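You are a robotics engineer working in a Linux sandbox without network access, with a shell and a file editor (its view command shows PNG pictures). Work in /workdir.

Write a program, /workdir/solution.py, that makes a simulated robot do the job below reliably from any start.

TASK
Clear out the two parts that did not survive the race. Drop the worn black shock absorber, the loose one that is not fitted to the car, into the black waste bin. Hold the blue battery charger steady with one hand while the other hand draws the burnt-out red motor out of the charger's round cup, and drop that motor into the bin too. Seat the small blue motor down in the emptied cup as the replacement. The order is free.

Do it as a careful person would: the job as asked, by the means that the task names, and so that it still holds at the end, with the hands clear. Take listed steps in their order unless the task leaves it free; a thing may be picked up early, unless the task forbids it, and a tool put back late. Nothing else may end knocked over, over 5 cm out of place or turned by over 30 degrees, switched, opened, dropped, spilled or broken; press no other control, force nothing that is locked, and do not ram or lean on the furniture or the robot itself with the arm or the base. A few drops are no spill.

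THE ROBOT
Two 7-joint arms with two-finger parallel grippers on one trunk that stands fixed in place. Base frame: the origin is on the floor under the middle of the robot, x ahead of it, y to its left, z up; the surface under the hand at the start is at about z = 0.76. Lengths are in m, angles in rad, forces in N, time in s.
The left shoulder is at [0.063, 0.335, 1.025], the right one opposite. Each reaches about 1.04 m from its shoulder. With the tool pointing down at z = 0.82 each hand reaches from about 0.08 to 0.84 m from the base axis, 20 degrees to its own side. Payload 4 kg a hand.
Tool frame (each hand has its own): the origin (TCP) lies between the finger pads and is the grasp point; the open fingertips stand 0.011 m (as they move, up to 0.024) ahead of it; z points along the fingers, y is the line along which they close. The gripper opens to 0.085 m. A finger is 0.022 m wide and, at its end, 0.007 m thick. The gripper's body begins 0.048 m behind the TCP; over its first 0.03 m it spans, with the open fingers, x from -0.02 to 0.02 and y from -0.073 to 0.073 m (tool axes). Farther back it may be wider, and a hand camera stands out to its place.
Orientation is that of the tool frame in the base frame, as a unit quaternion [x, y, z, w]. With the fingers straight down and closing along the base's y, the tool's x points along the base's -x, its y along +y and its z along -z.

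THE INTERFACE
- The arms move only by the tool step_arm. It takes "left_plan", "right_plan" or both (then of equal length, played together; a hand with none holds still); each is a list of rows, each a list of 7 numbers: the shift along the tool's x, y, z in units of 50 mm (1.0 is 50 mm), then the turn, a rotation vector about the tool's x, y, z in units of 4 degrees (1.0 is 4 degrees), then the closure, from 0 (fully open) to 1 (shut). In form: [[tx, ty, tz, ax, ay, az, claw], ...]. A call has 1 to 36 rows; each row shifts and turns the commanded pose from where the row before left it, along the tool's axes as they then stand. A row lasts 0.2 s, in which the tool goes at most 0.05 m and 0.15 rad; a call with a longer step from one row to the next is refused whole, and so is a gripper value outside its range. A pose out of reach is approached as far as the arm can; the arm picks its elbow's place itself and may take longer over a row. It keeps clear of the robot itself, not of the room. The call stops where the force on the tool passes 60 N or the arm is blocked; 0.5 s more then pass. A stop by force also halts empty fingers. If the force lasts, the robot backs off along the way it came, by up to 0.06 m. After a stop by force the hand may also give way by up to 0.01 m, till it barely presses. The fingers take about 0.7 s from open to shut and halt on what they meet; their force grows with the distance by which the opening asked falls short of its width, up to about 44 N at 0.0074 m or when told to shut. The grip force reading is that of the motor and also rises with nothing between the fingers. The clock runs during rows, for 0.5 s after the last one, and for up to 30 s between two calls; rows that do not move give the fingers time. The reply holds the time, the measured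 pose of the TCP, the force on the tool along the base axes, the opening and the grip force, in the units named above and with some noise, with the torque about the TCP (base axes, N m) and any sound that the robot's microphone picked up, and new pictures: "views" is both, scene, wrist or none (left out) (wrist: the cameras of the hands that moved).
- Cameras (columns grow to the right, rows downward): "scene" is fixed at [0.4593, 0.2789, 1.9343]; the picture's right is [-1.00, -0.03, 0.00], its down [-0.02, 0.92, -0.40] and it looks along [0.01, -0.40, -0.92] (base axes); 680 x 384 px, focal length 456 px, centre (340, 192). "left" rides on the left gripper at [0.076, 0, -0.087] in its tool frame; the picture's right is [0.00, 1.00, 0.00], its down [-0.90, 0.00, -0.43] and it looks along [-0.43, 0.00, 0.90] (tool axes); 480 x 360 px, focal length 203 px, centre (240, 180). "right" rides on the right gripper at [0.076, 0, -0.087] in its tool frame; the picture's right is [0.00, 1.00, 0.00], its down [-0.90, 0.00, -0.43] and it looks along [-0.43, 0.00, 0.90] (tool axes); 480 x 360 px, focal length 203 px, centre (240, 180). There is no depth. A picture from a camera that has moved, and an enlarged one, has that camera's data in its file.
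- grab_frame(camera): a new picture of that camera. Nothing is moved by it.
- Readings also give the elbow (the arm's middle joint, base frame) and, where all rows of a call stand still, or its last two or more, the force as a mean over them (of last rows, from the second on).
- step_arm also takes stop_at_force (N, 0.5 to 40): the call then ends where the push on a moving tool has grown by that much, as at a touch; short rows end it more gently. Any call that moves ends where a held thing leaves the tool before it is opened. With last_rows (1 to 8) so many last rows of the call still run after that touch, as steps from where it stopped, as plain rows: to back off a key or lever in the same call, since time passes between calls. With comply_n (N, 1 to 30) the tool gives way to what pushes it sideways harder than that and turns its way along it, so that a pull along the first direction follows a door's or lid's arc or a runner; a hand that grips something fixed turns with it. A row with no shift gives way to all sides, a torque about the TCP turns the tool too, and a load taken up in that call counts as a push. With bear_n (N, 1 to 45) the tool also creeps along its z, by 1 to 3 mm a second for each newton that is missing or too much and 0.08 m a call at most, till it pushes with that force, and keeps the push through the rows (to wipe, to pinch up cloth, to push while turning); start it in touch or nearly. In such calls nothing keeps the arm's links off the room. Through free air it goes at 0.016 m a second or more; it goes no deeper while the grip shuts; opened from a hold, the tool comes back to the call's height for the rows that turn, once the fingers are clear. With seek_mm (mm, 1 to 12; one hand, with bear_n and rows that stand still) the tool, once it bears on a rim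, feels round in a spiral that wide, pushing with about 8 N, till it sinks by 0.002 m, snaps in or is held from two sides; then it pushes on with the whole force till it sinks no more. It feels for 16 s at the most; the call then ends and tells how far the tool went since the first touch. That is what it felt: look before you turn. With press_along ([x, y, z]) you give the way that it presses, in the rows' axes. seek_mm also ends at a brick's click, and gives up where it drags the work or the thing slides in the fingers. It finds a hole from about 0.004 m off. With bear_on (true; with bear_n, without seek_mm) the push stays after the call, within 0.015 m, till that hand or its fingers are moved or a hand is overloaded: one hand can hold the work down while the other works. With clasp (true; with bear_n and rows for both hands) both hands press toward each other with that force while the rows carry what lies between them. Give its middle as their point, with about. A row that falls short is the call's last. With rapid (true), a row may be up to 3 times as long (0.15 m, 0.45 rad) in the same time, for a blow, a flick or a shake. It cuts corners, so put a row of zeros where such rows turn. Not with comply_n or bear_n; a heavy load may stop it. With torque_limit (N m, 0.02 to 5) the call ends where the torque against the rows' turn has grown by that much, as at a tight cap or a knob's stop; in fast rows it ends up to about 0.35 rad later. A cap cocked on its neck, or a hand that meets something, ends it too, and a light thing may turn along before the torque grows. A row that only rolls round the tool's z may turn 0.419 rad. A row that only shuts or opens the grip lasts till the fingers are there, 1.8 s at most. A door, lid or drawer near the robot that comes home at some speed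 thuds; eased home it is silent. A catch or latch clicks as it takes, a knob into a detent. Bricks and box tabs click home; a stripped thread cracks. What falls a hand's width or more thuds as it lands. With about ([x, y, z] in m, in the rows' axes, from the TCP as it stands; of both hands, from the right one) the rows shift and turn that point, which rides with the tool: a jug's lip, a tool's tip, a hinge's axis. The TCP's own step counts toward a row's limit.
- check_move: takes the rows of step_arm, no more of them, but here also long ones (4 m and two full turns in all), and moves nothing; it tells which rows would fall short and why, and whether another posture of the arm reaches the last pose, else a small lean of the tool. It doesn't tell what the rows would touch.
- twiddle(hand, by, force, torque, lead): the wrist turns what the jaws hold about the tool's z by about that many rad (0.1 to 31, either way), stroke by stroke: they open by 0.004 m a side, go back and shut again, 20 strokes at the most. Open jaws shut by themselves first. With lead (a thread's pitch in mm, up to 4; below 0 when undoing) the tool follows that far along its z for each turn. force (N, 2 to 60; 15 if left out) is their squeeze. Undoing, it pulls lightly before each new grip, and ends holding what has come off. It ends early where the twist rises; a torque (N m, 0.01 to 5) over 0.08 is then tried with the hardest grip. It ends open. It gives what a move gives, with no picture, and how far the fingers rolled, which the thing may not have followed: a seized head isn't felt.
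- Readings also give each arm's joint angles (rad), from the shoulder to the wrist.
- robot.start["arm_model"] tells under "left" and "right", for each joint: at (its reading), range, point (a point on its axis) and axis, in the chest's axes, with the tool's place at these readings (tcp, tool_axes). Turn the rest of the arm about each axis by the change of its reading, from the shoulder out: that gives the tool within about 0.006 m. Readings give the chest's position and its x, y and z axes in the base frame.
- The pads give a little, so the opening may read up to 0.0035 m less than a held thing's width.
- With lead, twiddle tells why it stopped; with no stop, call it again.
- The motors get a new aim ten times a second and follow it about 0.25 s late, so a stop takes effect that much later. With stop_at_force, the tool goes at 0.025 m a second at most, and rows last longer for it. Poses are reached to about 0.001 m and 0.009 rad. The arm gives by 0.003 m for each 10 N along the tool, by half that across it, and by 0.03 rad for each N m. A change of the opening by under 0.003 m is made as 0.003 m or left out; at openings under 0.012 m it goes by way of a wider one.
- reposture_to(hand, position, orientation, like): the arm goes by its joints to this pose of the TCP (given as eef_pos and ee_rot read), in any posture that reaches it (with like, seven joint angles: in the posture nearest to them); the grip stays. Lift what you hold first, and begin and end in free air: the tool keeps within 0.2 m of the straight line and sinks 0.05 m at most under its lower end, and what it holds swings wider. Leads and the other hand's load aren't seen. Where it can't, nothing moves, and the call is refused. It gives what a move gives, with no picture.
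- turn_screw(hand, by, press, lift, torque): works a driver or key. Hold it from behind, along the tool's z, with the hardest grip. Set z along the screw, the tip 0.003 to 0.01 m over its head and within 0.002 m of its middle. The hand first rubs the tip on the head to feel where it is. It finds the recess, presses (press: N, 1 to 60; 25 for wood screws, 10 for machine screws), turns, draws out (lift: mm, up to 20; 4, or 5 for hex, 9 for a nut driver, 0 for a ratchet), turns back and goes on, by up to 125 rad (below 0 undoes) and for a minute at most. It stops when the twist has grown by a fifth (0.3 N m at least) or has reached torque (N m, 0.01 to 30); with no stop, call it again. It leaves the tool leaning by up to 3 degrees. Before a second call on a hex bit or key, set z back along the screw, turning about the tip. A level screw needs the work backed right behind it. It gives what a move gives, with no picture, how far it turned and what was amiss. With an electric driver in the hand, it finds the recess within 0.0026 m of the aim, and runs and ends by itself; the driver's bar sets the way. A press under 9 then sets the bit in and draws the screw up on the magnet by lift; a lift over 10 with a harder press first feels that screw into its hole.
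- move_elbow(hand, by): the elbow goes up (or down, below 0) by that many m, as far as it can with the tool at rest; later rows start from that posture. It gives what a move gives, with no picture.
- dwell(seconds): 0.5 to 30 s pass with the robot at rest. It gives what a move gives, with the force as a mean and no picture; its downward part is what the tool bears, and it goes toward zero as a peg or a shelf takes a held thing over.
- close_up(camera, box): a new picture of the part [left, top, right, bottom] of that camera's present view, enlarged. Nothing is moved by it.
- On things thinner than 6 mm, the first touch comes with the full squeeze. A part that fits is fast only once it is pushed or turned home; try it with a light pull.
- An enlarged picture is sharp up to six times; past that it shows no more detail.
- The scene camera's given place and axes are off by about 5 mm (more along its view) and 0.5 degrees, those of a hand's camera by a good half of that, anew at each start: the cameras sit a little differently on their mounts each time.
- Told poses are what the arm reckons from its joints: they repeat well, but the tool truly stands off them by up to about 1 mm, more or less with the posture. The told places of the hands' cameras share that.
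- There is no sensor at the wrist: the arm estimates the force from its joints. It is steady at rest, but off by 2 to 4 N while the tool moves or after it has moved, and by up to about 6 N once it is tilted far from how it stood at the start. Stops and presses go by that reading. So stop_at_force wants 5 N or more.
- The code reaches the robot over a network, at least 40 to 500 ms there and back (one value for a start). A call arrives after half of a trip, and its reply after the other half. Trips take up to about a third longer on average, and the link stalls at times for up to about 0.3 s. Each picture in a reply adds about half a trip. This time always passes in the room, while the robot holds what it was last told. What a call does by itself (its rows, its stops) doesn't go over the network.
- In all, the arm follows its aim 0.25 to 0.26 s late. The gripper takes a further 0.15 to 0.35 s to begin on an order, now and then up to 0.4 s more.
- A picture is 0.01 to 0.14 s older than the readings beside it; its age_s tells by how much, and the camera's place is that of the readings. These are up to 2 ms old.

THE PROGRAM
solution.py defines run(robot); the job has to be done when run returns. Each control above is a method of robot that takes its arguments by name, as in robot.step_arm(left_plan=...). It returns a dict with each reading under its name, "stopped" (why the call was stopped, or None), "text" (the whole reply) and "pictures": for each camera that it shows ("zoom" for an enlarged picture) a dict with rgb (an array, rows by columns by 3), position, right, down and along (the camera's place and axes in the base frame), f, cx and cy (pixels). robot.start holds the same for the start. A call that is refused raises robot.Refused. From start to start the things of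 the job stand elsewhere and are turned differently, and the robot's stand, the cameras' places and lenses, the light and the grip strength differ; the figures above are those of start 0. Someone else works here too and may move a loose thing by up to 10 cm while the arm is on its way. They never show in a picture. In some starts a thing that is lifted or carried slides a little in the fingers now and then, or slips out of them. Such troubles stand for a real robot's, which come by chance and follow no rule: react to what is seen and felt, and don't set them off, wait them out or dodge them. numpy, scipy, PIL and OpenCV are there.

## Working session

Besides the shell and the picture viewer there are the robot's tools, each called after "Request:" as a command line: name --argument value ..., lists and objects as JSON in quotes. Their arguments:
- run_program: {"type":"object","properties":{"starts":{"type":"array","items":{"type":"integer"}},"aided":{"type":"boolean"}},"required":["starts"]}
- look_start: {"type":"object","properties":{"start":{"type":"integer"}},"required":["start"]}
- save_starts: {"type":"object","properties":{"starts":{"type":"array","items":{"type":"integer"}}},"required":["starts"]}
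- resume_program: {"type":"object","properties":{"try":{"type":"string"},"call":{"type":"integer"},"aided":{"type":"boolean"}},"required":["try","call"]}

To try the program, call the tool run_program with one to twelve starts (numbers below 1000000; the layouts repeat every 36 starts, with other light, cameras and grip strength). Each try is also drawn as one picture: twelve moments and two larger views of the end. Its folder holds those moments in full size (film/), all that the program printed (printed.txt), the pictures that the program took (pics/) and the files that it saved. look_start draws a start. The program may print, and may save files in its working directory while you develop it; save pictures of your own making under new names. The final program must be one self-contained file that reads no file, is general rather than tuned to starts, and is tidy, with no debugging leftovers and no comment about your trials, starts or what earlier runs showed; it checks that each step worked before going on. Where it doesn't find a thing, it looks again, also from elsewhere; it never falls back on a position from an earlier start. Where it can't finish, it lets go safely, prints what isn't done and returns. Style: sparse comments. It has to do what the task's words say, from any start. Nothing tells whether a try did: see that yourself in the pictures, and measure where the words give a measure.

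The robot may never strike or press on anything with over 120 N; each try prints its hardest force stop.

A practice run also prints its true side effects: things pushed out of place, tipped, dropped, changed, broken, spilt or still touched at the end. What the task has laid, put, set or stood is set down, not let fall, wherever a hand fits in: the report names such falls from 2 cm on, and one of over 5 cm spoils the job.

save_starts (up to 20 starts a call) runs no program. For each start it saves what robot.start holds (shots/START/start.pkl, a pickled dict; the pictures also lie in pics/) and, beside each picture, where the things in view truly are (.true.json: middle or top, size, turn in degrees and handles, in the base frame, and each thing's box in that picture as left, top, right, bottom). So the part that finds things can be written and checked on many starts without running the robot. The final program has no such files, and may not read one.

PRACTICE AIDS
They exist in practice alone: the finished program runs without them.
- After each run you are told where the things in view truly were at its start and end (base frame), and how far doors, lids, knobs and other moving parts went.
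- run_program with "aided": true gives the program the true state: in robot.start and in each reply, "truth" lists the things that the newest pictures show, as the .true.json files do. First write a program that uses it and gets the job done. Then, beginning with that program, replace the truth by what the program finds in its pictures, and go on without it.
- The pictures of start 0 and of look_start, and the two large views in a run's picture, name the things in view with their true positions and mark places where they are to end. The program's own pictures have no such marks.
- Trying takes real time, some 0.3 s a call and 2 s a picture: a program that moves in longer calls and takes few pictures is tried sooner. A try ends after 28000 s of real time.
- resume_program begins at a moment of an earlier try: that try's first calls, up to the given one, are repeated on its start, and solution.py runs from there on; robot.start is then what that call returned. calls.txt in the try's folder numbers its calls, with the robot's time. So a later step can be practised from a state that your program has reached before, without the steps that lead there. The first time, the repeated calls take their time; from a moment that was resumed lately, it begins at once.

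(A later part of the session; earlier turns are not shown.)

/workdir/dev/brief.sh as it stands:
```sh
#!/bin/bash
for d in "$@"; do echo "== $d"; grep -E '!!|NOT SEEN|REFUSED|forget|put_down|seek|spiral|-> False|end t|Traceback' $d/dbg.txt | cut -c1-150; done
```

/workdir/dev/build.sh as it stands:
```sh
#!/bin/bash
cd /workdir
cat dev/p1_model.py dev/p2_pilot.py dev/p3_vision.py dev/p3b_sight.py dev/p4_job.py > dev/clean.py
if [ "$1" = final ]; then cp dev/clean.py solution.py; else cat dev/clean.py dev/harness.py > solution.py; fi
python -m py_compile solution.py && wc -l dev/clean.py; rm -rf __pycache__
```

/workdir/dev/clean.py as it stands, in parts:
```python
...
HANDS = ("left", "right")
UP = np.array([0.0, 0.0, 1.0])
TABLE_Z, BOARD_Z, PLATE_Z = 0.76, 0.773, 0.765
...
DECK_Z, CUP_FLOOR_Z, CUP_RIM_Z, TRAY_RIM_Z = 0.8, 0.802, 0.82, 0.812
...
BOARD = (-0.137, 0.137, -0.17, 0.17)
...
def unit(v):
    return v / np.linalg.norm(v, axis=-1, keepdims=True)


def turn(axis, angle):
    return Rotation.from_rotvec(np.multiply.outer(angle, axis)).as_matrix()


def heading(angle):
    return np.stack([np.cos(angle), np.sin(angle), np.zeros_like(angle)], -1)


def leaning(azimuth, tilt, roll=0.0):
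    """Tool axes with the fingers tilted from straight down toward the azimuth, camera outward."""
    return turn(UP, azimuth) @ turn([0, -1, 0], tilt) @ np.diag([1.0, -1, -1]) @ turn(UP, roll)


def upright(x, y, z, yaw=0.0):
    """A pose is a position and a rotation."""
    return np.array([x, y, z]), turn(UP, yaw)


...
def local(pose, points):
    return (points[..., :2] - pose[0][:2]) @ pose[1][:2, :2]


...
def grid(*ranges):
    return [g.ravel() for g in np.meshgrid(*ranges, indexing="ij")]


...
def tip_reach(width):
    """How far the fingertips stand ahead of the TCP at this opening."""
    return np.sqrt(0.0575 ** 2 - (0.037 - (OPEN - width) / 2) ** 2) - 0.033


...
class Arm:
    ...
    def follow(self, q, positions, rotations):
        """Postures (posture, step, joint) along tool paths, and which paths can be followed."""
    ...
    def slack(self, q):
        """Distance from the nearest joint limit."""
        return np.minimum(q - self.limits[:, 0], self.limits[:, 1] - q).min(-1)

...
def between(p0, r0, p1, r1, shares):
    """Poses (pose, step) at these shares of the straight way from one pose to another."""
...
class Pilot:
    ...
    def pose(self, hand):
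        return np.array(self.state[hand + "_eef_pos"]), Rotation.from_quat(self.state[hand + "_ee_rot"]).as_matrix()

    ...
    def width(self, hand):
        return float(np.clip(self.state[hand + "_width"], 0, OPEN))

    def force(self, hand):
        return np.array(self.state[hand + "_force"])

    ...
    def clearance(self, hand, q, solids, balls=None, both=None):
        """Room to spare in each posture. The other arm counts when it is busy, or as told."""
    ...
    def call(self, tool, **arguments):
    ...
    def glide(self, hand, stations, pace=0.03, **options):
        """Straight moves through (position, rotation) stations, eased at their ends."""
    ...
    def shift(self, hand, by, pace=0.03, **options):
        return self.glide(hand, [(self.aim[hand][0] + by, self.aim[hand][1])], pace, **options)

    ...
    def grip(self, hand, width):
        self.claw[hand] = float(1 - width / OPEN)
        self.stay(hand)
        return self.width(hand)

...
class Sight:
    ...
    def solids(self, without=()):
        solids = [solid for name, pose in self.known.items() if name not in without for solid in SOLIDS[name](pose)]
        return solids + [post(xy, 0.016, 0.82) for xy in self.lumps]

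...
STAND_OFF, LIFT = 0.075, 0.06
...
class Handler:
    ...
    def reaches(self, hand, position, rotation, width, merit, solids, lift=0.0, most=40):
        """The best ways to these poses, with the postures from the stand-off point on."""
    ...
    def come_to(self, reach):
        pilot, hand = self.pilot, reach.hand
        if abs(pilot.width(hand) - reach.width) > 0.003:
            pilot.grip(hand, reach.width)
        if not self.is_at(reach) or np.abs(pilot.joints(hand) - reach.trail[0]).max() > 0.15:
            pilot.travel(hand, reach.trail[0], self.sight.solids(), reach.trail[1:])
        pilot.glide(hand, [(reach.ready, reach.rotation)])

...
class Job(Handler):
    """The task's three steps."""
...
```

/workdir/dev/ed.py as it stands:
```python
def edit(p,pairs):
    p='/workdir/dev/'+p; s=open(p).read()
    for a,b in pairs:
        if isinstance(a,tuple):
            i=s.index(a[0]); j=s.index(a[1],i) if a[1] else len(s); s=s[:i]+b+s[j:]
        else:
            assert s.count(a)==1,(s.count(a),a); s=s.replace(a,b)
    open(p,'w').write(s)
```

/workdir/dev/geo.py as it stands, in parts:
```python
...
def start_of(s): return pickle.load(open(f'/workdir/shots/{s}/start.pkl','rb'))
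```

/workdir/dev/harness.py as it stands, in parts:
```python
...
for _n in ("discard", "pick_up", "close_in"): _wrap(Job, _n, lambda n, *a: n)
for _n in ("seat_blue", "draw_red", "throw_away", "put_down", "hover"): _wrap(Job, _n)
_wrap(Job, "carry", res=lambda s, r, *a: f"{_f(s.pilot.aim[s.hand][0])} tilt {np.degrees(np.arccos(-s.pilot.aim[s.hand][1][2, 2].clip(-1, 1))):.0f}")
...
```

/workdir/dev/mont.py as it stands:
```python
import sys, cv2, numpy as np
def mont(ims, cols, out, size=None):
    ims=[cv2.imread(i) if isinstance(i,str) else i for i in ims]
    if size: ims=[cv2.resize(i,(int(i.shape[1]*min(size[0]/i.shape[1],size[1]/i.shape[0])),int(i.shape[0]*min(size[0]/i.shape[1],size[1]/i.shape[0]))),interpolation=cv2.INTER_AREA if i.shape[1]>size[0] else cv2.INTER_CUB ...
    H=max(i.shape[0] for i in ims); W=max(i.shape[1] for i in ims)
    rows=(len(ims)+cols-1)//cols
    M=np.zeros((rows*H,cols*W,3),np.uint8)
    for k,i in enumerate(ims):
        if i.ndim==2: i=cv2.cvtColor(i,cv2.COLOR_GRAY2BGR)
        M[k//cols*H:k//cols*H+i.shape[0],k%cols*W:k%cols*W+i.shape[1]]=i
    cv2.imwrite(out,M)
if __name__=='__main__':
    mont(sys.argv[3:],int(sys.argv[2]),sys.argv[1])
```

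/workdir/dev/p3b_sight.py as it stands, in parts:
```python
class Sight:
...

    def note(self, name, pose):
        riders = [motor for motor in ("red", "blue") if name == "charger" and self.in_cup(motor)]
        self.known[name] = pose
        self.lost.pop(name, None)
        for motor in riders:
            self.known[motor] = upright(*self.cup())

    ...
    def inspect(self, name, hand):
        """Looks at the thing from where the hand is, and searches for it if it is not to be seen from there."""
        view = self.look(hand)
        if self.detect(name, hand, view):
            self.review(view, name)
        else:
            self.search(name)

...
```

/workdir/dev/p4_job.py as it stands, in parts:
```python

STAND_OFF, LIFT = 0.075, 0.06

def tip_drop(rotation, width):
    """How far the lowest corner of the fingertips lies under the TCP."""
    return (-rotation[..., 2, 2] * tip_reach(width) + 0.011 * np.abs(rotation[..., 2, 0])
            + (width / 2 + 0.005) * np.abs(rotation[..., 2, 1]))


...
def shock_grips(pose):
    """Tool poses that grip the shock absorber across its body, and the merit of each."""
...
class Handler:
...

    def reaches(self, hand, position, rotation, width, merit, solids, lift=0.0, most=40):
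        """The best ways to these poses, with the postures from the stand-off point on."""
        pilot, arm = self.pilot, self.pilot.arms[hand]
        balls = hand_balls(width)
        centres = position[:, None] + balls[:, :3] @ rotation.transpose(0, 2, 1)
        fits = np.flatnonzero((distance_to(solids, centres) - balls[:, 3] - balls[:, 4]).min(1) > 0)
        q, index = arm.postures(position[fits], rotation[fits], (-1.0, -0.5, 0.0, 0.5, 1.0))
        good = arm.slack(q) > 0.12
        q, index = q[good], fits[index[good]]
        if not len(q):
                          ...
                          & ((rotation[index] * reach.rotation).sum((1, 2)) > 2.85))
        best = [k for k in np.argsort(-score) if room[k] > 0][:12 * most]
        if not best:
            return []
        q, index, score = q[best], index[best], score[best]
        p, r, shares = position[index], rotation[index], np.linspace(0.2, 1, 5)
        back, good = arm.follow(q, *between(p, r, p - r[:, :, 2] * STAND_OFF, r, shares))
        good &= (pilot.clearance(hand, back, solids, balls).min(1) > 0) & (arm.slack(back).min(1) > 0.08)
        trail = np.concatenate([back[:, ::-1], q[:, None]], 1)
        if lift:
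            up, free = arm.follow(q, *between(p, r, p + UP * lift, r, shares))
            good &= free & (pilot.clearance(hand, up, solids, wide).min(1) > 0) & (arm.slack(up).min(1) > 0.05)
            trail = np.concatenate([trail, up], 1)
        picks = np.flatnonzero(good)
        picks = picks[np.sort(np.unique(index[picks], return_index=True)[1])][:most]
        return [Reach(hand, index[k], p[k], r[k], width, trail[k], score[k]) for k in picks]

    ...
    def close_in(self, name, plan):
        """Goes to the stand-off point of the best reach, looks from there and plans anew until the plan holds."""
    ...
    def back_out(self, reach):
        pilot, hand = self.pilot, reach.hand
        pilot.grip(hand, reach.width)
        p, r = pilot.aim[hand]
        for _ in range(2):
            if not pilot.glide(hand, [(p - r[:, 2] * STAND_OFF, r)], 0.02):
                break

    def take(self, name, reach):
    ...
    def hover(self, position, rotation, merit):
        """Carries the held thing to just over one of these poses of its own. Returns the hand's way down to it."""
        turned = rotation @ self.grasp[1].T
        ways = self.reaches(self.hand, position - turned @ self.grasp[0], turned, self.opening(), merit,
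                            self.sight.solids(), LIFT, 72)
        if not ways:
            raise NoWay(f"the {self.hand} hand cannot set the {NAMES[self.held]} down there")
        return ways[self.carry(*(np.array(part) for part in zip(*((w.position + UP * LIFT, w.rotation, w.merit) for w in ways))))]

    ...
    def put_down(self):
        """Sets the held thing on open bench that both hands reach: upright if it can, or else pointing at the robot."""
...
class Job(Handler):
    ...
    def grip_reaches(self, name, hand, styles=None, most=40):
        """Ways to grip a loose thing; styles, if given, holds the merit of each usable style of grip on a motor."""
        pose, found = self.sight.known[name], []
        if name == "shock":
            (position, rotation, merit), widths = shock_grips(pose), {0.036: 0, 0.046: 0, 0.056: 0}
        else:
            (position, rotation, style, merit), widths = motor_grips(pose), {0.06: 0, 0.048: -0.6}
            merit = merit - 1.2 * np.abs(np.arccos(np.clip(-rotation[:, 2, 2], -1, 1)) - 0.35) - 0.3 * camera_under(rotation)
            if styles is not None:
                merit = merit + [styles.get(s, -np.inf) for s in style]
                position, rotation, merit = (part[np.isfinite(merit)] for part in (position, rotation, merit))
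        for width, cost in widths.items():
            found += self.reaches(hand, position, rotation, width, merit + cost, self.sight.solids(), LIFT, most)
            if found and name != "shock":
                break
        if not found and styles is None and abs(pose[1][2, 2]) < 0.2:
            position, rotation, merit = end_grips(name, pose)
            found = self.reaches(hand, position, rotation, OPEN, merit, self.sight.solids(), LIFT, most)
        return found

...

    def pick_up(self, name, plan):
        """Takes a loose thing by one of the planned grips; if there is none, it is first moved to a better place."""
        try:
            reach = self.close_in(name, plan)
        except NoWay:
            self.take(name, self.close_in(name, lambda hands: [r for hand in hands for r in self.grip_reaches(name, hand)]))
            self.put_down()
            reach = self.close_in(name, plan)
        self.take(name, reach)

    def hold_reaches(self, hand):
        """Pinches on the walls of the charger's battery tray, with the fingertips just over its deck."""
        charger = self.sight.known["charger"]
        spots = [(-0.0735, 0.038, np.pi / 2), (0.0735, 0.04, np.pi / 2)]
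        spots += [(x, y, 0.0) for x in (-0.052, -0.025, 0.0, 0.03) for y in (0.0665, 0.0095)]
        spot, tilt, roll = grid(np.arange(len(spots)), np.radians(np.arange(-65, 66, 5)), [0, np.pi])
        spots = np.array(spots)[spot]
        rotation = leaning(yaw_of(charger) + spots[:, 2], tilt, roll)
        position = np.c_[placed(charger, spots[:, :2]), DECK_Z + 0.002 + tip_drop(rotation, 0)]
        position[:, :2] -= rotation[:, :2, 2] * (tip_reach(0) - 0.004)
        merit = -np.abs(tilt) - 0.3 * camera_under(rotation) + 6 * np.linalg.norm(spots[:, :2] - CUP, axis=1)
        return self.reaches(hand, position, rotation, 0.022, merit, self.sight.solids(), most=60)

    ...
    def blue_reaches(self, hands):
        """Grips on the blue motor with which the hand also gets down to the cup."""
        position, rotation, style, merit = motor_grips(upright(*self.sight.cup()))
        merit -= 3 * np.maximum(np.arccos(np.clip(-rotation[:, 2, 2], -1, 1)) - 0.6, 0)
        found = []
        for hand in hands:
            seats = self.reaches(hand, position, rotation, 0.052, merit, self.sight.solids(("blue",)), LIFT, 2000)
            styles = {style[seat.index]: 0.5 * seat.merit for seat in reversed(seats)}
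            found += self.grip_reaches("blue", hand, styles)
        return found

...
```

View /workdir/v/a.png

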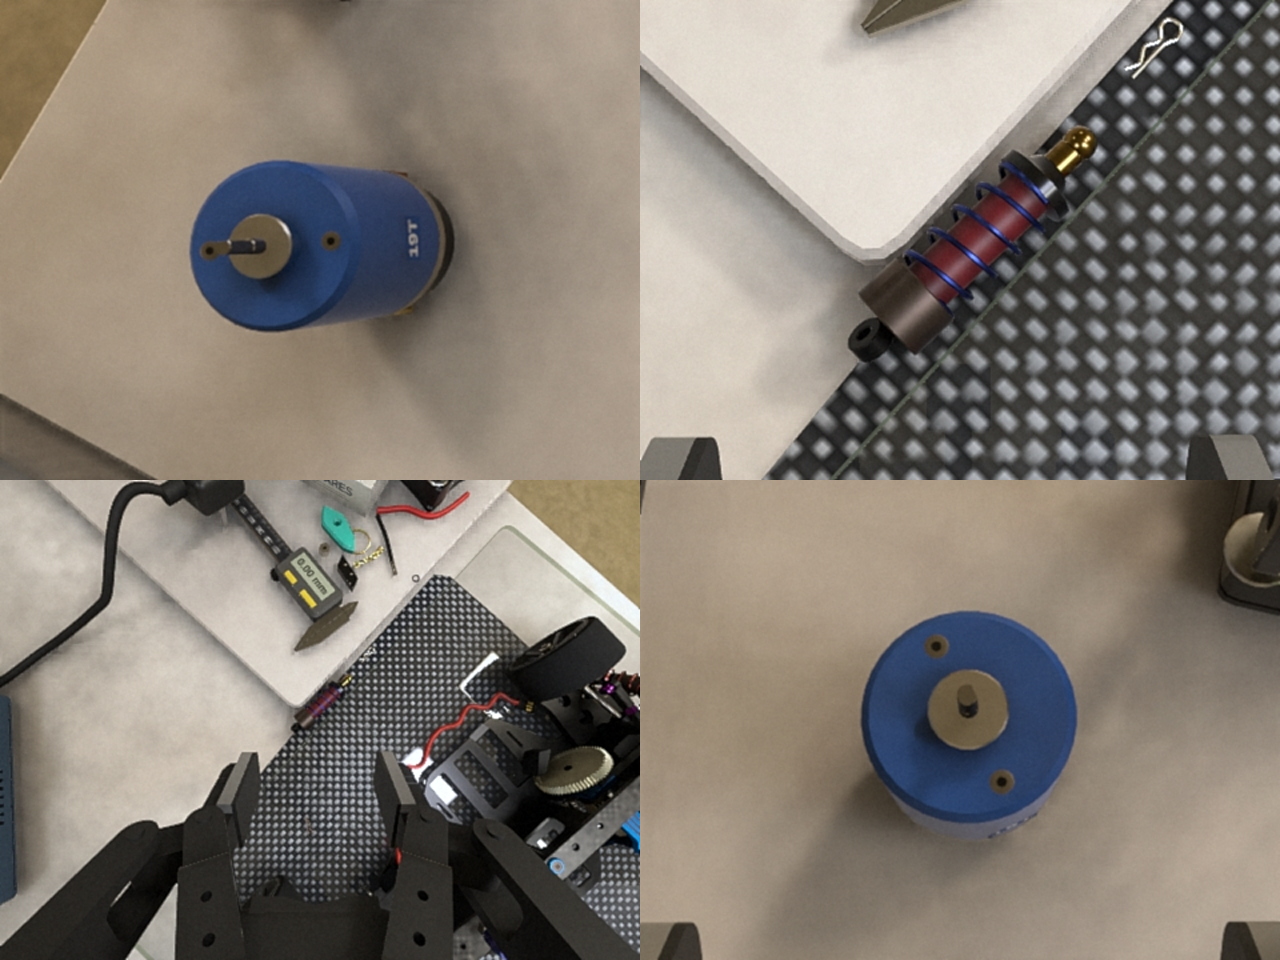

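```bash
cd /workdir && grep -h -A1 "pinch" runs/01[013]*/dbg.txt | grep "width" | sort | uniq -c | head -30; cat > dev/exp.py <<'E'


def run(robot):
    job = Job(robot); pilot, sight = job.pilot, job.sight
    sight.known = {"bench": upright(0.895, 0.077, TABLE_Z), "bin": upright(0.408, -0.281, TABLE_Z), "charger": upright(0.508, 0.066, DECK_Z, np.radians(-38))}
    middle, axis = np.array([0.783, -0.101, 0.769]), heading(np.radians(2.0))
    CANT, OVER, W = np.radians(15), 0.001, 0.028
    tilt, roll = grid(np.radians(np.arange(0, 40, 5)), [0, np.pi])
    rotation = turn(axis, CANT) @ leaning(np.radians(2.0) + 0 * tilt, tilt, roll)
    position = middle - rotation[:, :, 2] * (tip_reach(0.016) - 0.004)
    corners = np.array([(x, s * (w / 2 + t), tip_reach(w)) for x in (-0.011, 0.011) for s in (-1, 1) for w in (W, 0.015) for t in (0, 0.007)])
    pts = position[:, None] + corners @ rotation.transpose(0, 2, 1)
    level = np.where(pts[..., 1] > middle[1], BOARD_Z, PLATE_Z)
    rise = (level + OVER - pts[..., 2]).max(1)
    position = position - rotation[:, :, 2] * (rise / -rotation[:, 2, 2])[:, None]
    found = [r for h in HANDS for r in job.reaches(h, position, rotation, W, -2 * tilt, sight.solids(), LIFT)]
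    print([(r.hand, r.rotation[:, 2].round(2), round(r.merit, 1)) for r in found[:3]], len(found))
    reach = max(found, key=lambda r: r.merit); h = reach.hand
    print(reach.position, reach.rotation.round(2))
    if "truth" not in robot.start: return
    job.come_to(reach)
    def tell(tag):
        r = pilot.call("grab_frame", camera=h)
        print(tag, pilot.pose(h)[0].round(4), pilot.width(h), pilot.force(h), [(t["centre"], t["yaw"], t["tilt"]) for t in r["truth"] if t["name"] == "shock absorber"])
    print(pilot.glide(h, [(reach.position, reach.rotation)], 0.02, stop_at_force=9)); tell("in")
    pilot.grip(h, 0); tell("shut")
    pilot.shift(h, UP * 0.06, 0.012); tell("up")
    pilot.shift(h, UP * 0.1); pilot.call("dwell", seconds=10); tell("up")
E
cat dev/clean.py dev/exp.py > solution.py; python - <<'E'
import sys; sys.path.insert(0,'/workdir/dev')
from geo import start_of
exec(open('/workdir/solution.py').read())
class R: start=start_of(15)
run(R)
E
```

```text
      4    -> width 0.0038
      2    -> width 0.0039
      4    -> width 0.0040
      1    -> width 0.0041
      1    -> width 0.0042
      1    -> width 0.0155
      1    -> width 0.0156
      2    -> width 0.0158
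      4    -> width 0.0160
      1    -> width 0.0163
      1    -> width 0.0165
      2    -> width 0.0349
      3    -> width 0.0352
      4    -> width 0.0353
      6    -> width 0.0355
     10    -> width 0.0356
      2    -> width 0.0357
      1    -> width 0.0360
[('right', array([ 0.16,  0.26, -0.95]), np.float64(0.3)), ('right', array([ 0.25,  0.26, -0.93]), np.float64(0.2)), ('right', array([ 0.25,  0.26, -0.93]), np.float64(0.2))] 8
[ 0.77812309 -0.10872477  0.79717646] [[ 0.99  0.03  0.16]
 [-0.01 -0.97  0.26]
 [ 0.17 -0.26 -0.95]]
```

Request:
resume_program --try "013_start15" --call 3 --aided true

```text
start 15: the program ran to its end; ended at 34 s after 12 calls; force stops 0; side effects: none; picture: runs/015_start15/film.png
truly, at the start (base frame, m): shock absorber middle [0.783, -0.101, 0.769], turned 3.0 degrees; waste bin middle [0.408, -0.281, 0.895], turned 65.0 degrees; battery charger middle [0.508, 0.066, 0.79], turned -38.0 degrees; electric motor middle [0.537, 0.014, 0.829], turned -38.0 degrees; electric motor middle [0.919, 0.164, 0.8], turned -56.0 degrees; charger motor cup top [0.537, 0.014, 0.802], turned -38.0 degrees; charger mode dial middle [0.439, 0.052, 0.81], turned to 0.0 degrees (shut 0.0, open 120.0); charger start key middle [0.478, 0.02, 0.802], slid to -0.0 (shut 0.0, open 0.002)
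truly, at the end (base frame, m): shock absorber middle [0.784, -0.1, 0.768], turned 4.0 degrees; waste bin middle [0.408, -0.281, 0.895], turned 65.0 degrees; battery charger middle [0.508, 0.066, 0.79], turned -38.0 degrees; electric motor middle [0.537, 0.014, 0.829], turned -38.0 degrees; electric motor middle [0.919, 0.164, 0.8], turned -56.0 degrees; charger motor cup top [0.537, 0.014, 0.802], turned -38.0 degrees; digital caliper middle [0.83, -0.01, 0.78], turned -159.0 degrees; servo lead middle [0.815, -0.19, 0.769]; wire connector middle [0.866, -0.046, 0.776], turned -90.0 degrees; aerial nut middle [0.753, -0.258, 0.823], turned -90.0 degrees; front right car wheel middle [0.656, -0.177, 0.793], turned to -0.0 degrees (shut 0.0, open 360.0); wheel hex spacer middle [0.867, -0.02, 0.776], turned -92.0 degrees; right steering hub middle [0.659, -0.193, 0.792], turned to -0.0 degrees (shut -18.0, open 18.0); key ring middle [0.888, -0.024, 0.777], turned -90.0 degrees; tinned wire offcut middle [0.904, -0.051, 0.775], turned -90.0 degrees; model car chassis middle [0.765, -0.254, 0.817], turned -90.0 degrees
truly, parts that move: charger mode dial turns from 0 (shut) to 120 (open) degrees: 0 at the start, 0 to 0 on the way, 0 at the end; charger start key slides from 0 (shut) to 2 (open) mm: -0 at the start, -0 to -0 on the way, -0 at the end; front right car wheel turns from 0 (shut) to 360 (open) degrees: -0 at the start, -0 to -0 on the way, -0 at the end; right steering hub turns from -18 (shut) to 18 (open) degrees: -0 at the start, -0 to -0 on the way, -0 at the end; front suspension arm turns from 0 (shut) to 6 (open) degrees: -0 at the start, -0 to -0 on the way, -0 at the end; rear right car wheel turns from 0 (shut) to 360 (open) degrees: -0 at the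 start, -0 to -0 on the way, -0 at the end
[('right', array([ 0.16,  0.26, -0.95]), np.float64(0.3)), ('right', array([ 0.25,  0.26, -0.93]), np.float64(0.2)), ('right', array([ 0.25,  0.26, -0.93]), np.float64(0.2))] 8
[ 0.77812309 -0.10872477  0.79717646] [[ 0.99  0.03  0.16]
 [-0.01 -0.97  0.26]
 [ 0.17 -0.26 -0.95]]
None
in [ 0.7778 -0.1079  0.7972] 0.0281 [-0.7  0.9 -0.2] [([0.783, -0.101, 0.769], 3.0, 55)]
shut [ 0.7791 -0.1089  0.8009] 0.0 [0.7 0.7 3.4] [([0.784, -0.1, 0.768], 4.0, 76)]
up [ 0.7782 -0.1089  0.8172] 0.0 [0.2 1.1 0.5] [([0.784, -0.1, 0.768], 4.0, 76)]
up [ 0.7783 -0.1088  0.9173] 0.0 [-0.1  1.4 -1. ] [([0.784, -0.1, 0.768], 4.0, 76)]
```

```bash
cd /workdir/dev && sed -n 278,292p p4_job.py && python - <<'E'
from ed import edit
edit('p3b_sight.py',[("""    def note(self, name, pose):
""","""    def board_edge(self):
        \"\"\"If the shock absorber lies too close along the pit board for a finger: the way out from that edge,
        and the shift along it that gets it past the board's free corner.\"\"\"
        (middle, rotation), bench = self.known["shock"], self.known["bench"]
        xy = local(bench, middle)
        off = np.abs(xy) - BOARD[1::2]
        k = np.argmax(off)
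        out, sense = bench[1][:, k] * np.sign(xy[k]), -1 if k else 1
        if middle[2] > BOARD_Z + 0.003 or off[k] > 0.024 or abs(out @ rotation[:, 2]) > 0.5:
            return None
        return out, bench[1][:, 1 - k] * (sense * (BOARD[1::2][1 - k] + 0.03) - xy[1 - k])

    def note(self, name, pose):
""")])
edit('p4_job.py',[
("solids, lift=0.0, most=40):\n        \"\"\"The best ways to these poses, with the postures from the stand-off point on.\"\"\"",
 "solids, onward=UP * LIFT, most=40):\n        \"\"\"The best ways to these poses and onward from them, with the postures from the stand-off point on.\"\"\""),
("""        trail = np.concatenate([back[:, ::-1], q[:, None]], 1)
        if lift:
            up, free = arm.follow(q, *between(p, r, p + UP * lift, r, shares))
            good &= free & (pilot.clearance(hand, up, solids, wide).min(1) > 0) & (arm.slack(up).min(1) > 0.05)
            trail = np.concatenate([trail, up], 1)
""","""        on, free = arm.follow(q, *between(p, r, p + onward, r, shares))
        good &= free & (pilot.clearance(hand, on, solids, wide).min(1) > 0) & (arm.slack(on).min(1) > 0.05)
        trail = np.concatenate([back[:, ::-1], q[:, None], on], 1)
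"""),
("self.sight.solids(), LIFT, 72)","self.sight.solids(), most=72)"),
("merit + cost, self.sight.solids(), LIFT, most)","merit + cost, self.sight.solids(), most=most)"),
("OPEN, merit, self.sight.solids(), LIFT, most)","OPEN, merit, self.sight.solids(), most=most)"),
("0.022, merit, self.sight.solids(), most=60)","0.022, merit, self.sight.solids(), 0 * UP, 60)"),
("self.sight.solids((\"blue\",)), LIFT, 2000)","self.sight.solids((\"blue\",)), most=2000)"),
("""            (position, rotation, merit), widths = shock_grips(pose), {0.036: 0, 0.046: 0, 0.056: 0}
""","""            if self.sight.board_edge():
                return []
            (position, rotation, merit), widths = shock_grips(pose), {0.036: 0, 0.046: 0, 0.056: 0}
"""),
(("    def pick_up(self, name, plan):","    def hold_reaches("),'''    def push_reaches(self, hands):
        """Ways for shut fingers to get behind the shock absorber where it lies along the pit board's edge."""
        sight = self.sight
        if not sight.board_edge():
            return self.any_reaches("shock", hands)
        out, push = sight.board_edge()
        along = unit(push)
        tilt, cant, aside = grid(np.radians(np.arange(0, 46, 5)), [0, 0.12, 0.24], [0.004, 0.006])
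        rotation = turn(np.cross(UP, out), cant) @ leaning(np.arctan2(along[1], along[0]) + 0 * tilt, -tilt)
        position = sight.known["shock"][0] + out * aside[:, None] - along * 0.05 - rotation[:, :, 2] * tip_reach(0)
        position[:, 2] = PLATE_Z + 0.001 + tip_drop(rotation, 0.004)
        solids = [solid for solid in sight.solids() if solid[7] != BOARD_Z]
        return [reach for hand in hands for reach in
                self.reaches(hand, position, rotation, 0.0, -tilt - 2 * cant - 100 * aside, solids, along * PUSH)]

    def push_out(self):
        """Slides the shock absorber along the pit board's edge, stroke by stroke, till it lies free."""
        pilot, sight = self.pilot, self.sight
        for _ in range(5):
            reach = self.close_in("shock", self.push_reaches)
            if not sight.board_edge():
                return
            hand, push = reach.hand, sight.board_edge()[1]
            pilot.glide(hand, [(reach.position, reach.rotation)], 0.02, stop_at_force=9)
            if np.linalg.norm(pilot.pose(hand)[0] - reach.position) < 0.004:
                pilot.shift(hand, unit(push) * min(np.linalg.norm(push) + 0.009, PUSH), 0.01, stop_at_force=15)
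            else:
                self.failed.append(reach)
            self.back_out(reach)
            sight.inspect("shock", hand)

    def any_reaches(self, name, hands):
        return [reach for hand in hands for reach in self.grip_reaches(name, hand)]

    def pick_up(self, name, plan):
        """Takes a loose thing by one of the planned grips; if there is none, it is first moved to a better place."""
        try:
            reach = self.close_in(name, plan)
        except NoWay:
            if name == "shock" and self.sight.board_edge():
                self.push_out()
            else:
                self.take(name, self.close_in(name, lambda hands: self.any_reaches(name, hands)))
                self.put_down()
            reach = self.close_in(name, plan)
        self.take(name, reach)

'''),
("STAND_OFF, LIFT = 0.075, 0.06","STAND_OFF, LIFT, PUSH = 0.075, 0.06, 0.1"),
])
E
grep -n "LIFT" p4_job.py
```

```text
    def release(self, way):
        """Opens the fingers round the thing where it stands, and backs out."""
        (p, r), name = self.pilot.pose(self.hand), self.held
        self.sight.note(name, (p + r @ self.grasp[0], r @ self.grasp[1]))
        self.let_go()
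        self.back_out(way)

    def put_down(self):
        """Sets the held thing on open bench that both hands reach: upright if it can, or else pointing at the robot."""
        sight, pilot = self.sight, self.pilot
        spots = np.transpose(grid(np.arange(0.3, 0.85, 0.03), np.arange(-0.45, 0.46, 0.03), [0.79]))
        levels = np.array([[sight.ground(spot + off) for off in 0.05 * heading(np.arange(8) * np.pi / 4)] for spot in spots])
        room = distance_to([solid for solid in sight.solids() if solid[7] > 0.775]
                           + [post(xy, 0.005, 0.8) for xy in sight.cords], spots)
        good = (np.ptp(levels, axis=1) == 0) & (room > 0.05) & within(TABLE, local(sight.known["bench"], spots), -0.1)
3:STAND_OFF, LIFT, PUSH = 0.075, 0.06, 0.1
72:    def reaches(self, hand, position, rotation, width, merit, solids, onward=UP * LIFT, most=40):
176:        self.check_hold(pilot.shift(hand, UP * LIFT, 0.012))
274:        return ways[self.carry(*(np.array(part) for part in zip(*((w.position + UP * LIFT, w.rotation, w.merit) for w in ways))))]
301:        pilot.shift(self.hand, -UP * (LIFT + 0.006), 0.015, stop_at_force=6)
530:        if np.linalg.norm(over_cup(LIFT)[0] - pilot.aim[hand][0]) > 0.025:
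539:        self.check_hold(pilot.glide(hand, [(pilot.aim[hand][0] + UP * 0.02, pilot.aim[hand][1]), over_cup(LIFT)], 0.015))
```

```bash
cd /workdir/dev && python - <<'E'
from ed import edit
edit('p4_job.py',[
("""        if not sight.board_edge():
            return self.any_reaches("shock", hands)
""","""        if not sight.board_edge():
            return []
"""),
("""            reach = self.close_in("shock", self.push_reaches)
            if not sight.board_edge():
                return
""","""            if not sight.board_edge():
                return
            reach = self.close_in("shock", self.push_reaches)
"""),
("""    def any_reaches(self, name, hands):
        return [reach for hand in hands for reach in self.grip_reaches(name, hand)]

""",""),
("lambda hands: self.any_reaches(name, hands)","lambda hands: [r for h in hands for r in self.grip_reaches(name, h)]"),
])
edit('harness.py',[('"put_down", "hover")','"put_down", "hover", "push_out")')])
E
./build.sh
```

```text
1749 dev/clean.py
```

Request:
run_program --starts '[15,8,29,34,6,27]' --aided true

```text
start 15: the program ran to its end; ended at 202 s after 104 calls; force stops 0; side effects: none; picture: runs/016_start15/film.png
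truly, at the start (base frame, m): shock absorber middle [0.783, -0.101, 0.769], turned 3.0 degrees; waste bin middle [0.408, -0.281, 0.895], turned 65.0 degrees; battery charger middle [0.508, 0.066, 0.79], turned -38.0 degrees; electric motor middle [0.537, 0.014, 0.829], turned -38.0 degrees; electric motor middle [0.919, 0.164, 0.8], turned -56.0 degrees; charger motor cup top [0.537, 0.014, 0.802], turned -38.0 degrees; charger mode dial middle [0.439, 0.052, 0.81], turned to 0.0 degrees (shut 0.0, open 120.0); charger start key middle [0.478, 0.02, 0.802], slid to -0.0 (shut 0.0, open 0.002)
truly, at the end (base frame, m): waste bin middle [0.408, -0.282, 0.895], turned 65.0 degrees; battery charger middle [0.508, 0.066, 0.79], turned -38.0 degrees; electric motor middle [0.536, 0.013, 0.829], turned -50.0 degrees; charger motor cup top [0.537, 0.015, 0.802], turned -38.0 degrees; motor shaft middle [0.536, 0.013, 0.836], turned to -0.0 degrees (shut 0.0, open 360.0); front right car wheel middle [0.656, -0.177, 0.793], turned to -0.0 degrees (shut 0.0, open 360.0); right steering hub middle [0.659, -0.193, 0.792], turned to -0.0 degrees (shut -18.0, open 18.0); aerial nut middle [0.753, -0.258, 0.823], turned -90.0 degrees; charger mode dial middle [0.439, 0.052, 0.81], turned to 0.0 degrees (shut 0.0, open 120.0); front suspension arm middle [0.651, -0.212, 0.782], turned to -0.0 degrees (shut 0.0, open 6.0); upper washers drawer middle [0.93, 0.319, 1.008], slid to 0.0 (shut 0.0, open 0.125); charger start key middle [0.478, 0.02, 0.802], slid to -0.0 (shut 0.0, open 0.002); battery charger cord middle [0.701, 0.066, 0.79]; left steering hub middle [0.65, -0.311, 0.792], turned to -0.0 degrees (shut -18.0, open 18.0); front suspension arm middle [0.645, -0.291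, 0.782], turned to -0.0 degrees (shut 0.0, open 6.0); front left car wheel middle [0.644, -0.326, 0.793], turned to -0.0 degrees (shut 0.0, open 360.0)
truly, parts that move: charger mode dial turns from 0 (shut) to 120 (open) degrees: 0 at the start, 0 to 0 on the way, 0 at the end; charger start key slides from 0 (shut) to 2 (open) mm: -0 at the start, -0 to -0 on the way, -0 at the end; motor shaft turns from 0 (shut) to 360 (open) degrees: -0 at the start, -0 to 0.9 on the way, -0 at the end; rear right car wheel turns from 0 (shut) to 360 (open) degrees: -0 at the start, -0 to -0 on the way, -0 at the end; front right car wheel turns from 0 (shut) to 360 (open) degrees: -0 at the start, -0 to -0 on the way, -0 at the end; right steering hub turns from -18 (shut) to 18 (open) degrees: -0 at the start, -0 to -0 on the way, -0 at the end; front suspension arm turns from 0 (shut) to 6 (open) degrees: -0 at the start, -0 to -0 on the way, -0 at the end; front left car wheel turns from 0 (shut) to 360 (open) degrees: -0 at the start, -0 to -0 on the way, -0 at the end
Done: the shock absorber and the red motor are in the bin, and the blue motor is in the cup.

start 8: the program ran to its end; ended at 162 s after 96 calls; force stops 0; side effects: none; picture: runs/016_start8/film.png
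truly, at the start (base frame, m): shock absorber middle [0.516, 0.028, 0.781], turned 90.0 degrees; waste bin middle [0.947, 0.228, 0.895], turned -104.0 degrees; battery charger middle [0.749, -0.161, 0.79], turned 135.0 degrees; electric motor middle [0.726, -0.107, 0.829], turned 135.0 degrees; electric motor middle [0.408, -0.275, 0.8], turned 28.0 degrees; charger motor cup top [0.726, -0.107, 0.802], turned 135.0 degrees; upper washers drawer middle [0.42, -0.369, 1.008], slid to 0.0 (shut 0.0, open 0.125); lower washers drawer middle [0.42, -0.369, 0.935], slid to 0.0 (shut 0.0, open 0.125); upper wheel nuts drawer middle [0.42, -0.466, 1.008], slid to 0.0 (shut 0.0, open 0.125); hex driver middle [0.363, -0.139, 0.849], turned 86.0 degrees; lower wheel nuts drawer middle [0.42, -0.466, 0.935], slid to 0.0 (shut 0.0, open 0.125); hex driver middle [0.365, -0.119, 0.849], turned 86.0 degrees; upper bearings drawer middle [0.42, -0.369, 0.862], slid to 0.0 (shut 0.0, open 0.125); hex driver middle [0.367, -0.099, 0.849], turned 86.0 degrees; hex driver middle [0.368, -0.078, 0.849], turned 86.0 degrees; hex driver middle [0.373, -0.017, 0.849], turned 86.0 degrees
truly, at the end (base frame, m): shock absorber middle [0.939, 0.173, 0.772], turned -89.0 degrees; waste bin middle [0.935, 0.218, 0.895], turned -102.0 degrees; battery charger middle [0.749, -0.161, 0.79], turned 135.0 degrees; electric motor middle [0.878, 0.207, 0.782], turned 111.0 degrees; electric motor middle [0.725, -0.107, 0.829], turned 87.0 degrees; charger motor cup top [0.726, -0.107, 0.802], turned 135.0 degrees; upper washers drawer middle [0.42, -0.369, 1.008], slid to 0.0 (shut 0.0, open 0.125); lower washers drawer middle [0.42, -0.369, 0.935], slid to 0.0 (shut 0.0, open 0.125); lower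 wheel nuts drawer middle [0.42, -0.466, 0.935], slid to 0.0 (shut 0.0, open 0.125); drive pins drawer middle [0.42, -0.563, 1.008], slid to 0.0 (shut 0.0, open 0.125); upper bearings drawer middle [0.42, -0.369, 0.862], slid to 0.0 (shut 0.0, open 0.125); shocks drawer middle [0.42, -0.563, 0.935], slid to 0.0 (shut 0.0, open 0.125); upper spur gears drawer middle [0.42, -0.466, 0.862], slid to 0.0 (shut 0.0, open 0.125); upper screws drawer middle [0.42, -0.66, 1.008], slid to 0.0 (shut 0.0, open 0.125); motor shaft middle [0.725, -0.107, 0.836], turned to -0.0 degrees (shut 0.0, open 360.0); battery pack middle [0.682, -0.42, 0.771], turned 98.0 degrees
truly, parts that move: upper washers drawer slides from 0 (shut) to 125 (open) mm: 0 at the start, 0 to 0 on the way, 0 at the end; lower washers drawer slides from 0 (shut) to 125 (open) mm: 0 at the start, 0 to 0 on the way, 0 at the end; upper wheel nuts drawer slides from 0 (shut) to 125 (open) mm: 0 at the start, 0 to 0 on the way, 0 at the end; lower wheel nuts drawer slides from 0 (shut) to 125 (open) mm: 0 at the start, 0 to 0 on the way, 0 at the end; upper bearings drawer slides from 0 (shut) to 125 (open) mm: 0 at the start, 0 to 0 on the way, 0 at the end; motor shaft turns from 0 (shut) to 360 (open) degrees: 0 at the start, -0.3 to 0 on the way, -0 at the end; front left car wheel turns from 0 (shut) to 360 (open) degrees: -0 at the start, -0 to -0 on the way, -0 at the end; front suspension arm turns from 0 (shut) to 6 (open) degrees: -0 at the start, -0 to -0 on the way, -0 at the end
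Done: the shock absorber and the red motor are in the bin, and the blue motor is in the cup.

start 29: the program ran to its end; ended at 213 s after 108 calls; force stops 0; side effects: none; picture: runs/016_start29/film.png
truly, at the start (base frame, m): shock absorber middle [0.834, 0.322, 0.781], turned -90.0 degrees; waste bin middle [0.292, 0.123, 0.895], turned 23.0 degrees; battery charger middle [0.625, 0.47, 0.79], turned 159.0 degrees; electric motor middle [0.581, 0.51, 0.829], turned 159.0 degrees; electric motor middle [0.987, 0.623, 0.8], turned -31.0 degrees; charger motor cup top [0.581, 0.51, 0.802], turned 159.0 degrees
truly, at the end (base frame, m): waste bin middle [0.292, 0.123, 0.895], turned 23.0 degrees; battery charger middle [0.625, 0.464, 0.79], turned 156.0 degrees; electric motor middle [0.582, 0.506, 0.829], turned -58.0 degrees; spray bottle trigger middle [0.835, -0.122, 0.985], turned to -0.0 degrees (shut 0.0, open 20.0); oil bottle cap middle [0.755, -0.13, 0.863], turned -90.0 degrees; measuring cup middle [0.67, -0.125, 0.79], turned -90.0 degrees; battery pack middle [0.575, -0.16, 0.771], turned -87.0 degrees; shock oil bottle middle [0.755, -0.13, 0.814], turned -90.0 degrees; battery pack middle [0.505, -0.17, 0.771], turned -94.0 degrees; spray bottle middle [0.872, -0.122, 0.895], turned 0.0 degrees
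truly, parts that move: charger mode dial turns from 0 (shut) to 120 (open) degrees: 0 at the start, 0 to 0 on the way, 0 at the end; charger start key slides from 0 (shut) to 2 (open) mm: -0 at the start, -0 to -0 on the way, -0 at the end; front right car wheel turns from 0 (shut) to 360 (open) degrees: -0 at the start, -0 to -0 on the way, -0 at the end; front suspension arm turns from 0 (shut) to 6 (open) degrees: -0 at the start, -0 to -0 on the way, -0 at the end; rear right car wheel turns from 0 (shut) to 360 (open) degrees: -0 at the start, -0 to -0 on the way, -0 at the end; rear suspension arm turns from 0 (shut) to 6 (open) degrees: -0 at the start, -0 to -0 on the way, -0 at the end; spur gear turns from 0 (shut) to 360 (open) degrees: -0 at the start, -0 to -0 on the way, -0 at the end; kitchen scale tare button slides from 0 (shut) to 2 (open) mm: -0 at the start, -0 to -0 on the way, -0 at the end
Done: the shock absorber and the red motor are in the bin, and the blue motor is in the cup.

start 34: the program ran to its end; ended at 188 s after 103 calls; force stops 0; side effects: none; picture: runs/016_start34/film.png
truly, at the start (base frame, m): shock absorber middle [0.834, -0.078, 0.781], turned -90.0 degrees; waste bin middle [0.356, -0.283, 0.895], turned 163.0 degrees; battery charger middle [0.554, 0.081, 0.79], turned 148.0 degrees; electric motor middle [0.519, 0.128, 0.829], turned 148.0 degrees; electric motor middle [0.874, 0.122, 0.8], turned -179.0 degrees; charger motor cup top [0.519, 0.128, 0.802], turned 148.0 degrees
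truly, at the end (base frame, m): shock absorber middle [0.325, -0.254, 0.772], turned 115.0 degrees; waste bin middle [0.356, -0.283, 0.895], turned 163.0 degrees; battery charger middle [0.554, 0.081, 0.79], turned 149.0 degrees; electric motor middle [0.395, -0.304, 0.782], turned -123.0 degrees; electric motor middle [0.518, 0.128, 0.829], turned 173.0 degrees; motor shaft middle [0.518, 0.128, 0.836], turned to 0.0 degrees (shut 0.0, open 360.0); charger mode dial middle [0.621, 0.103, 0.81], turned to 0.0 degrees (shut 0.0, open 120.0); charger start key middle [0.579, 0.13, 0.802], slid to -0.0 (shut 0.0, open 0.002); upper washers drawer middle [0.93, 0.319, 1.008], slid to 0.0 (shut 0.0, open 0.125)
truly, parts that move: charger mode dial turns from 0 (shut) to 120 (open) degrees: 0 at the start, 0 to 0 on the way, 0 at the end; motor shaft turns from 0 (shut) to 360 (open) degrees: -0 at the start, -0 to -0 on the way, 0 at the end; front left car wheel turns from 0 (shut) to 360 (open) degrees: -0 at the start, -0 to -0 on the way, -0 at the end; front suspension arm turns from 0 (shut) to 6 (open) degrees: -0 at the start, -0 to -0 on the way, -0 at the end; front suspension arm turns from 0 (shut) to 6 (open) degrees: -0 at the start, -0 to -0 on the way, -0 at the end; kitchen scale tare button slides from 0 (shut) to 2 (open) mm: -0 at the start, -0 to -0 on the way, -0 at the end; right steering hub turns from -18 (shut) to 18 (open) degrees: -0 at the start, -0 to -0 on the way, -0 at the end; front right car wheel turns from 0 (shut) to 360 (open) degrees: -0 at the start, -0 to -0 on the way, -0 at the end
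Done: the shock absorber and the red motor are in the bin, and the blue motor is in the cup.

start 6: the program ran to its end; ended at 185 s after 91 calls; force stops 0; side effects: none; picture: runs/016_start6/film.png
truly, at the start (base frame, m): shock absorber middle [0.884, -0.128, 0.781], turned -90.0 degrees; waste bin middle [0.437, -0.133, 0.895], turned 53.0 degrees; battery charger middle [0.708, 0.027, 0.79], turned 95.0 degrees; electric motor middle [0.725, 0.084, 0.829], turned 95.0 degrees; electric motor middle [0.865, 0.17, 0.8], turned -91.0 degrees; charger motor cup top [0.725, 0.083, 0.802], turned 95.0 degrees
truly, at the end (base frame, m): shock absorber middle [0.386, -0.162, 0.772], turned 133.0 degrees; waste bin middle [0.437, -0.133, 0.895], turned 53.0 degrees; battery charger middle [0.708, 0.027, 0.79], turned 95.0 degrees; electric motor middle [0.437, -0.126, 0.791], turned 98.0 degrees; electric motor middle [0.725, 0.083, 0.829], turned -100.0 degrees; charger motor cup top [0.725, 0.084, 0.802], turned 95.0 degrees; motor shaft middle [0.725, 0.083, 0.836], turned to -0.0 degrees (shut 0.0, open 360.0); battery charger cord middle [0.733, 0.034, 0.808]; charger start key middle [0.763, 0.037, 0.802], slid to -0.0 (shut 0.0, open 0.002)
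truly, parts that move: front left car wheel turns from 0 (shut) to 360 (open) degrees: -0 at the start, -0 to -0 on the way, -0 at the end; front suspension arm turns from 0 (shut) to 6 (open) degrees: -0 at the start, -0 to -0 on the way, -0 at the end; front suspension arm turns from 0 (shut) to 6 (open) degrees: -0 at the start, -0 to -0 on the way, -0 at the end; front right car wheel turns from 0 (shut) to 360 (open) degrees: -0 at the start, -0 to -0 on the way, -0 at the end; charger mode dial turns from 0 (shut) to 120 (open) degrees: 0 at the start, 0 to 0 on the way, 0 at the end; charger start key slides from 0 (shut) to 2 (open) mm: -0 at the start, -0 to -0 on the way, -0 at the end; rear right car wheel turns from 0 (shut) to 360 (open) degrees: -0 at the start, -0 to -0 on the way, -0 at the end; front suspension arm turns from 0 (shut) to 6 (open) degrees: -0 at the start, -0 to -0 on the way, -0 at the end
Done: the shock absorber and the red motor are in the bin, and the blue motor is in the cup.

start 27: the program ran to its end; ended at 209 s after 96 calls; force stops 0; side effects: none; picture: runs/016_start27/film.png
truly, at the start (base frame, m): shock absorber middle [0.884, -0.028, 0.781], turned -90.0 degrees; waste bin middle [0.431, -0.204, 0.895], turned -77.0 degrees; battery charger middle [0.701, 0.114, 0.79], turned 93.0 degrees; electric motor middle [0.719, 0.17, 0.829], turned 93.0 degrees; electric motor middle [0.992, 0.262, 0.8], turned 7.0 degrees; charger motor cup top [0.72, 0.17, 0.802], turned 93.0 degrees
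truly, at the end (base frame, m): shock absorber middle [0.364, -0.174, 0.771], turned 78.0 degrees; waste bin middle [0.431, -0.204, 0.895], turned -77.0 degrees; battery charger middle [0.701, 0.114, 0.79], turned 93.0 degrees; electric motor middle [0.422, -0.137, 0.782], turned -116.0 degrees; electric motor middle [0.72, 0.172, 0.829], turned 17.0 degrees; charger motor cup top [0.72, 0.17, 0.802], turned 93.0 degrees; motor shaft middle [0.72, 0.172, 0.836], turned to 0.0 degrees (shut 0.0, open 360.0); battery charger cord middle [0.722, 0.13, 0.805]; charger mode dial middle [0.757, 0.072, 0.81], turned to 0.0 degrees (shut 0.0, open 120.0); charger start key middle [0.755, 0.122, 0.802], slid to -0.0 (shut 0.0, open 0.002); spray bottle trigger middle [0.885, -0.472, 0.985], turned to -0.0 degrees (shut 0.0, open 20.0)
truly, parts that move: charger mode dial turns from 0 (shut) to 120 (open) degrees: 0 at the start, 0 to 0 on the way, 0 at the end; charger start key slides from 0 (shut) to 2 (open) mm: -0 at the start, -0 to -0 on the way, -0 at the end; motor shaft turns from 0 (shut) to 360 (open) degrees: 0 at the start, -27.2 to 0 on the way, 0 at the end; front left car wheel turns from 0 (shut) to 360 (open) degrees: -0 at the start, -0 to -0 on the way, -0 at the end; left steering hub turns from -18 (shut) to 18 (open) degrees: -0 at the start, -0 to -0 on the way, -0 at the end; front suspension arm turns from 0 (shut) to 6 (open) degrees: -0 at the start, -0 to -0 on the way, -0 at the end; front right car wheel turns from 0 (shut) to 360 (open) degrees: -0 at the start, -0 to -0 on the way, -0 at the end; right steering hub turns from -18 (shut) to 18 (open) degrees: -0 at the start, -0 to -0 on the way, -0 at the end
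Done: the shock absorber and the red motor are in the bin, and the blue motor is in the cup.
```

```bash
cd /workdir && dev/brief.sh runs/016*; grep -A12 push_out runs/016_start15/dbg.txt | cut -c1-160; grep -A12 throw_away runs/016_start8/dbg.txt | cut -c1-160
```

```text
== runs/016_start15
   !! NoWay no hand can get at the shock absorber
end t 201.9 cpu 37
== runs/016_start27
end t 208.4 cpu 30
== runs/016_start29
 NOT SEEN blue pic4
  NOT SEEN shock pic8
  NOT SEEN shock pic9
end t 213.2 cpu 37
== runs/016_start34
   !! Upset the blue motor was moved
end t 188.1 cpu 47
== runs/016_start6
end t 184.7 cpu 26
== runs/016_start8
 NOT SEEN blue pic4
  NOT SEEN bin pic22
   forget bin pic22
end t 162.2 cpu 36
  push_out  t=15
   close_in shock t=15
    come_to r [0.821 -0.104 0.793] az0 t30v w0 m0.6 t=15
    = shock pic9 [0.780 -0.101 0.773] ax[1.00 -0.02 0.00] err[-2.6 -0.3 4.0] true yaw3 tilt55
    come_to r [0.820 -0.105 0.793] az0 t25v w0 m0.6 t=25
   = shock pic11 [0.731 -0.086 0.768] ax[0.99 0.15 0.00] err[-2.0 -0.5 0.0] true yaw2 tilt144
  close_in shock t=39
   come_to r [0.728 -0.087 0.788] az9 t15v w56 m0.9 t=39
   = shock pic13 [0.731 -0.086 0.768] ax[0.99 0.16 -0.00] err[-1.8 -0.5 0.0] true yaw2 tilt144
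   come_to r [0.728 -0.087 0.788] az9 t15v w56 m0.9 t=49
  pinch r [0.728 -0.087 0.788] az9 t15v w56 m0.9 t=54
   -> width 0.0160
 throw_away  t=63
 throw_away  t=39
  carry  t=39
   -> [0.933 0.222 1.100] tilt 60
  = bin pic12 [0.967 0.240 0.760] yaw0 err[20.0 12.0] true yaw-104 tilt0
  lower_into_bin  t=47
   -> [0.957 0.230 1.070]
  # step_arm 50.4 ['heard: thud']
discard red t=54
 draw_red  t=54
  close_in charger t=54
   come_to r [0.782 -0.239 0.829] az50 t20 w22 m3.4 t=54
   = charger pic14 [0.749 -0.161 0.800] yaw135 err[-0.4 -0.1] true yaw135 tilt0
   lumps 3 [0.848 -0.348] [0.856 -0.340] cords 41
--
 throw_away  t=96
  carry  t=96
   -> [0.967 0.240 1.100] tilt 75
  NOT SEEN bin pic22
  search bin t=102
   forget bin pic22
   look_down_on [0.967 0.240 0.793] t=102
    -> right
   = bin pic24 [0.951 0.250 0.760] yaw0 err[4.0 22.0] true yaw-104 tilt0
   lumps 3 [0.848 -0.348] [0.856 -0.340] cords 43
  lower_into_bin  t=108
   -> [0.951 0.250 1.090]
  # step_arm 110.3 ['heard: thud']
```

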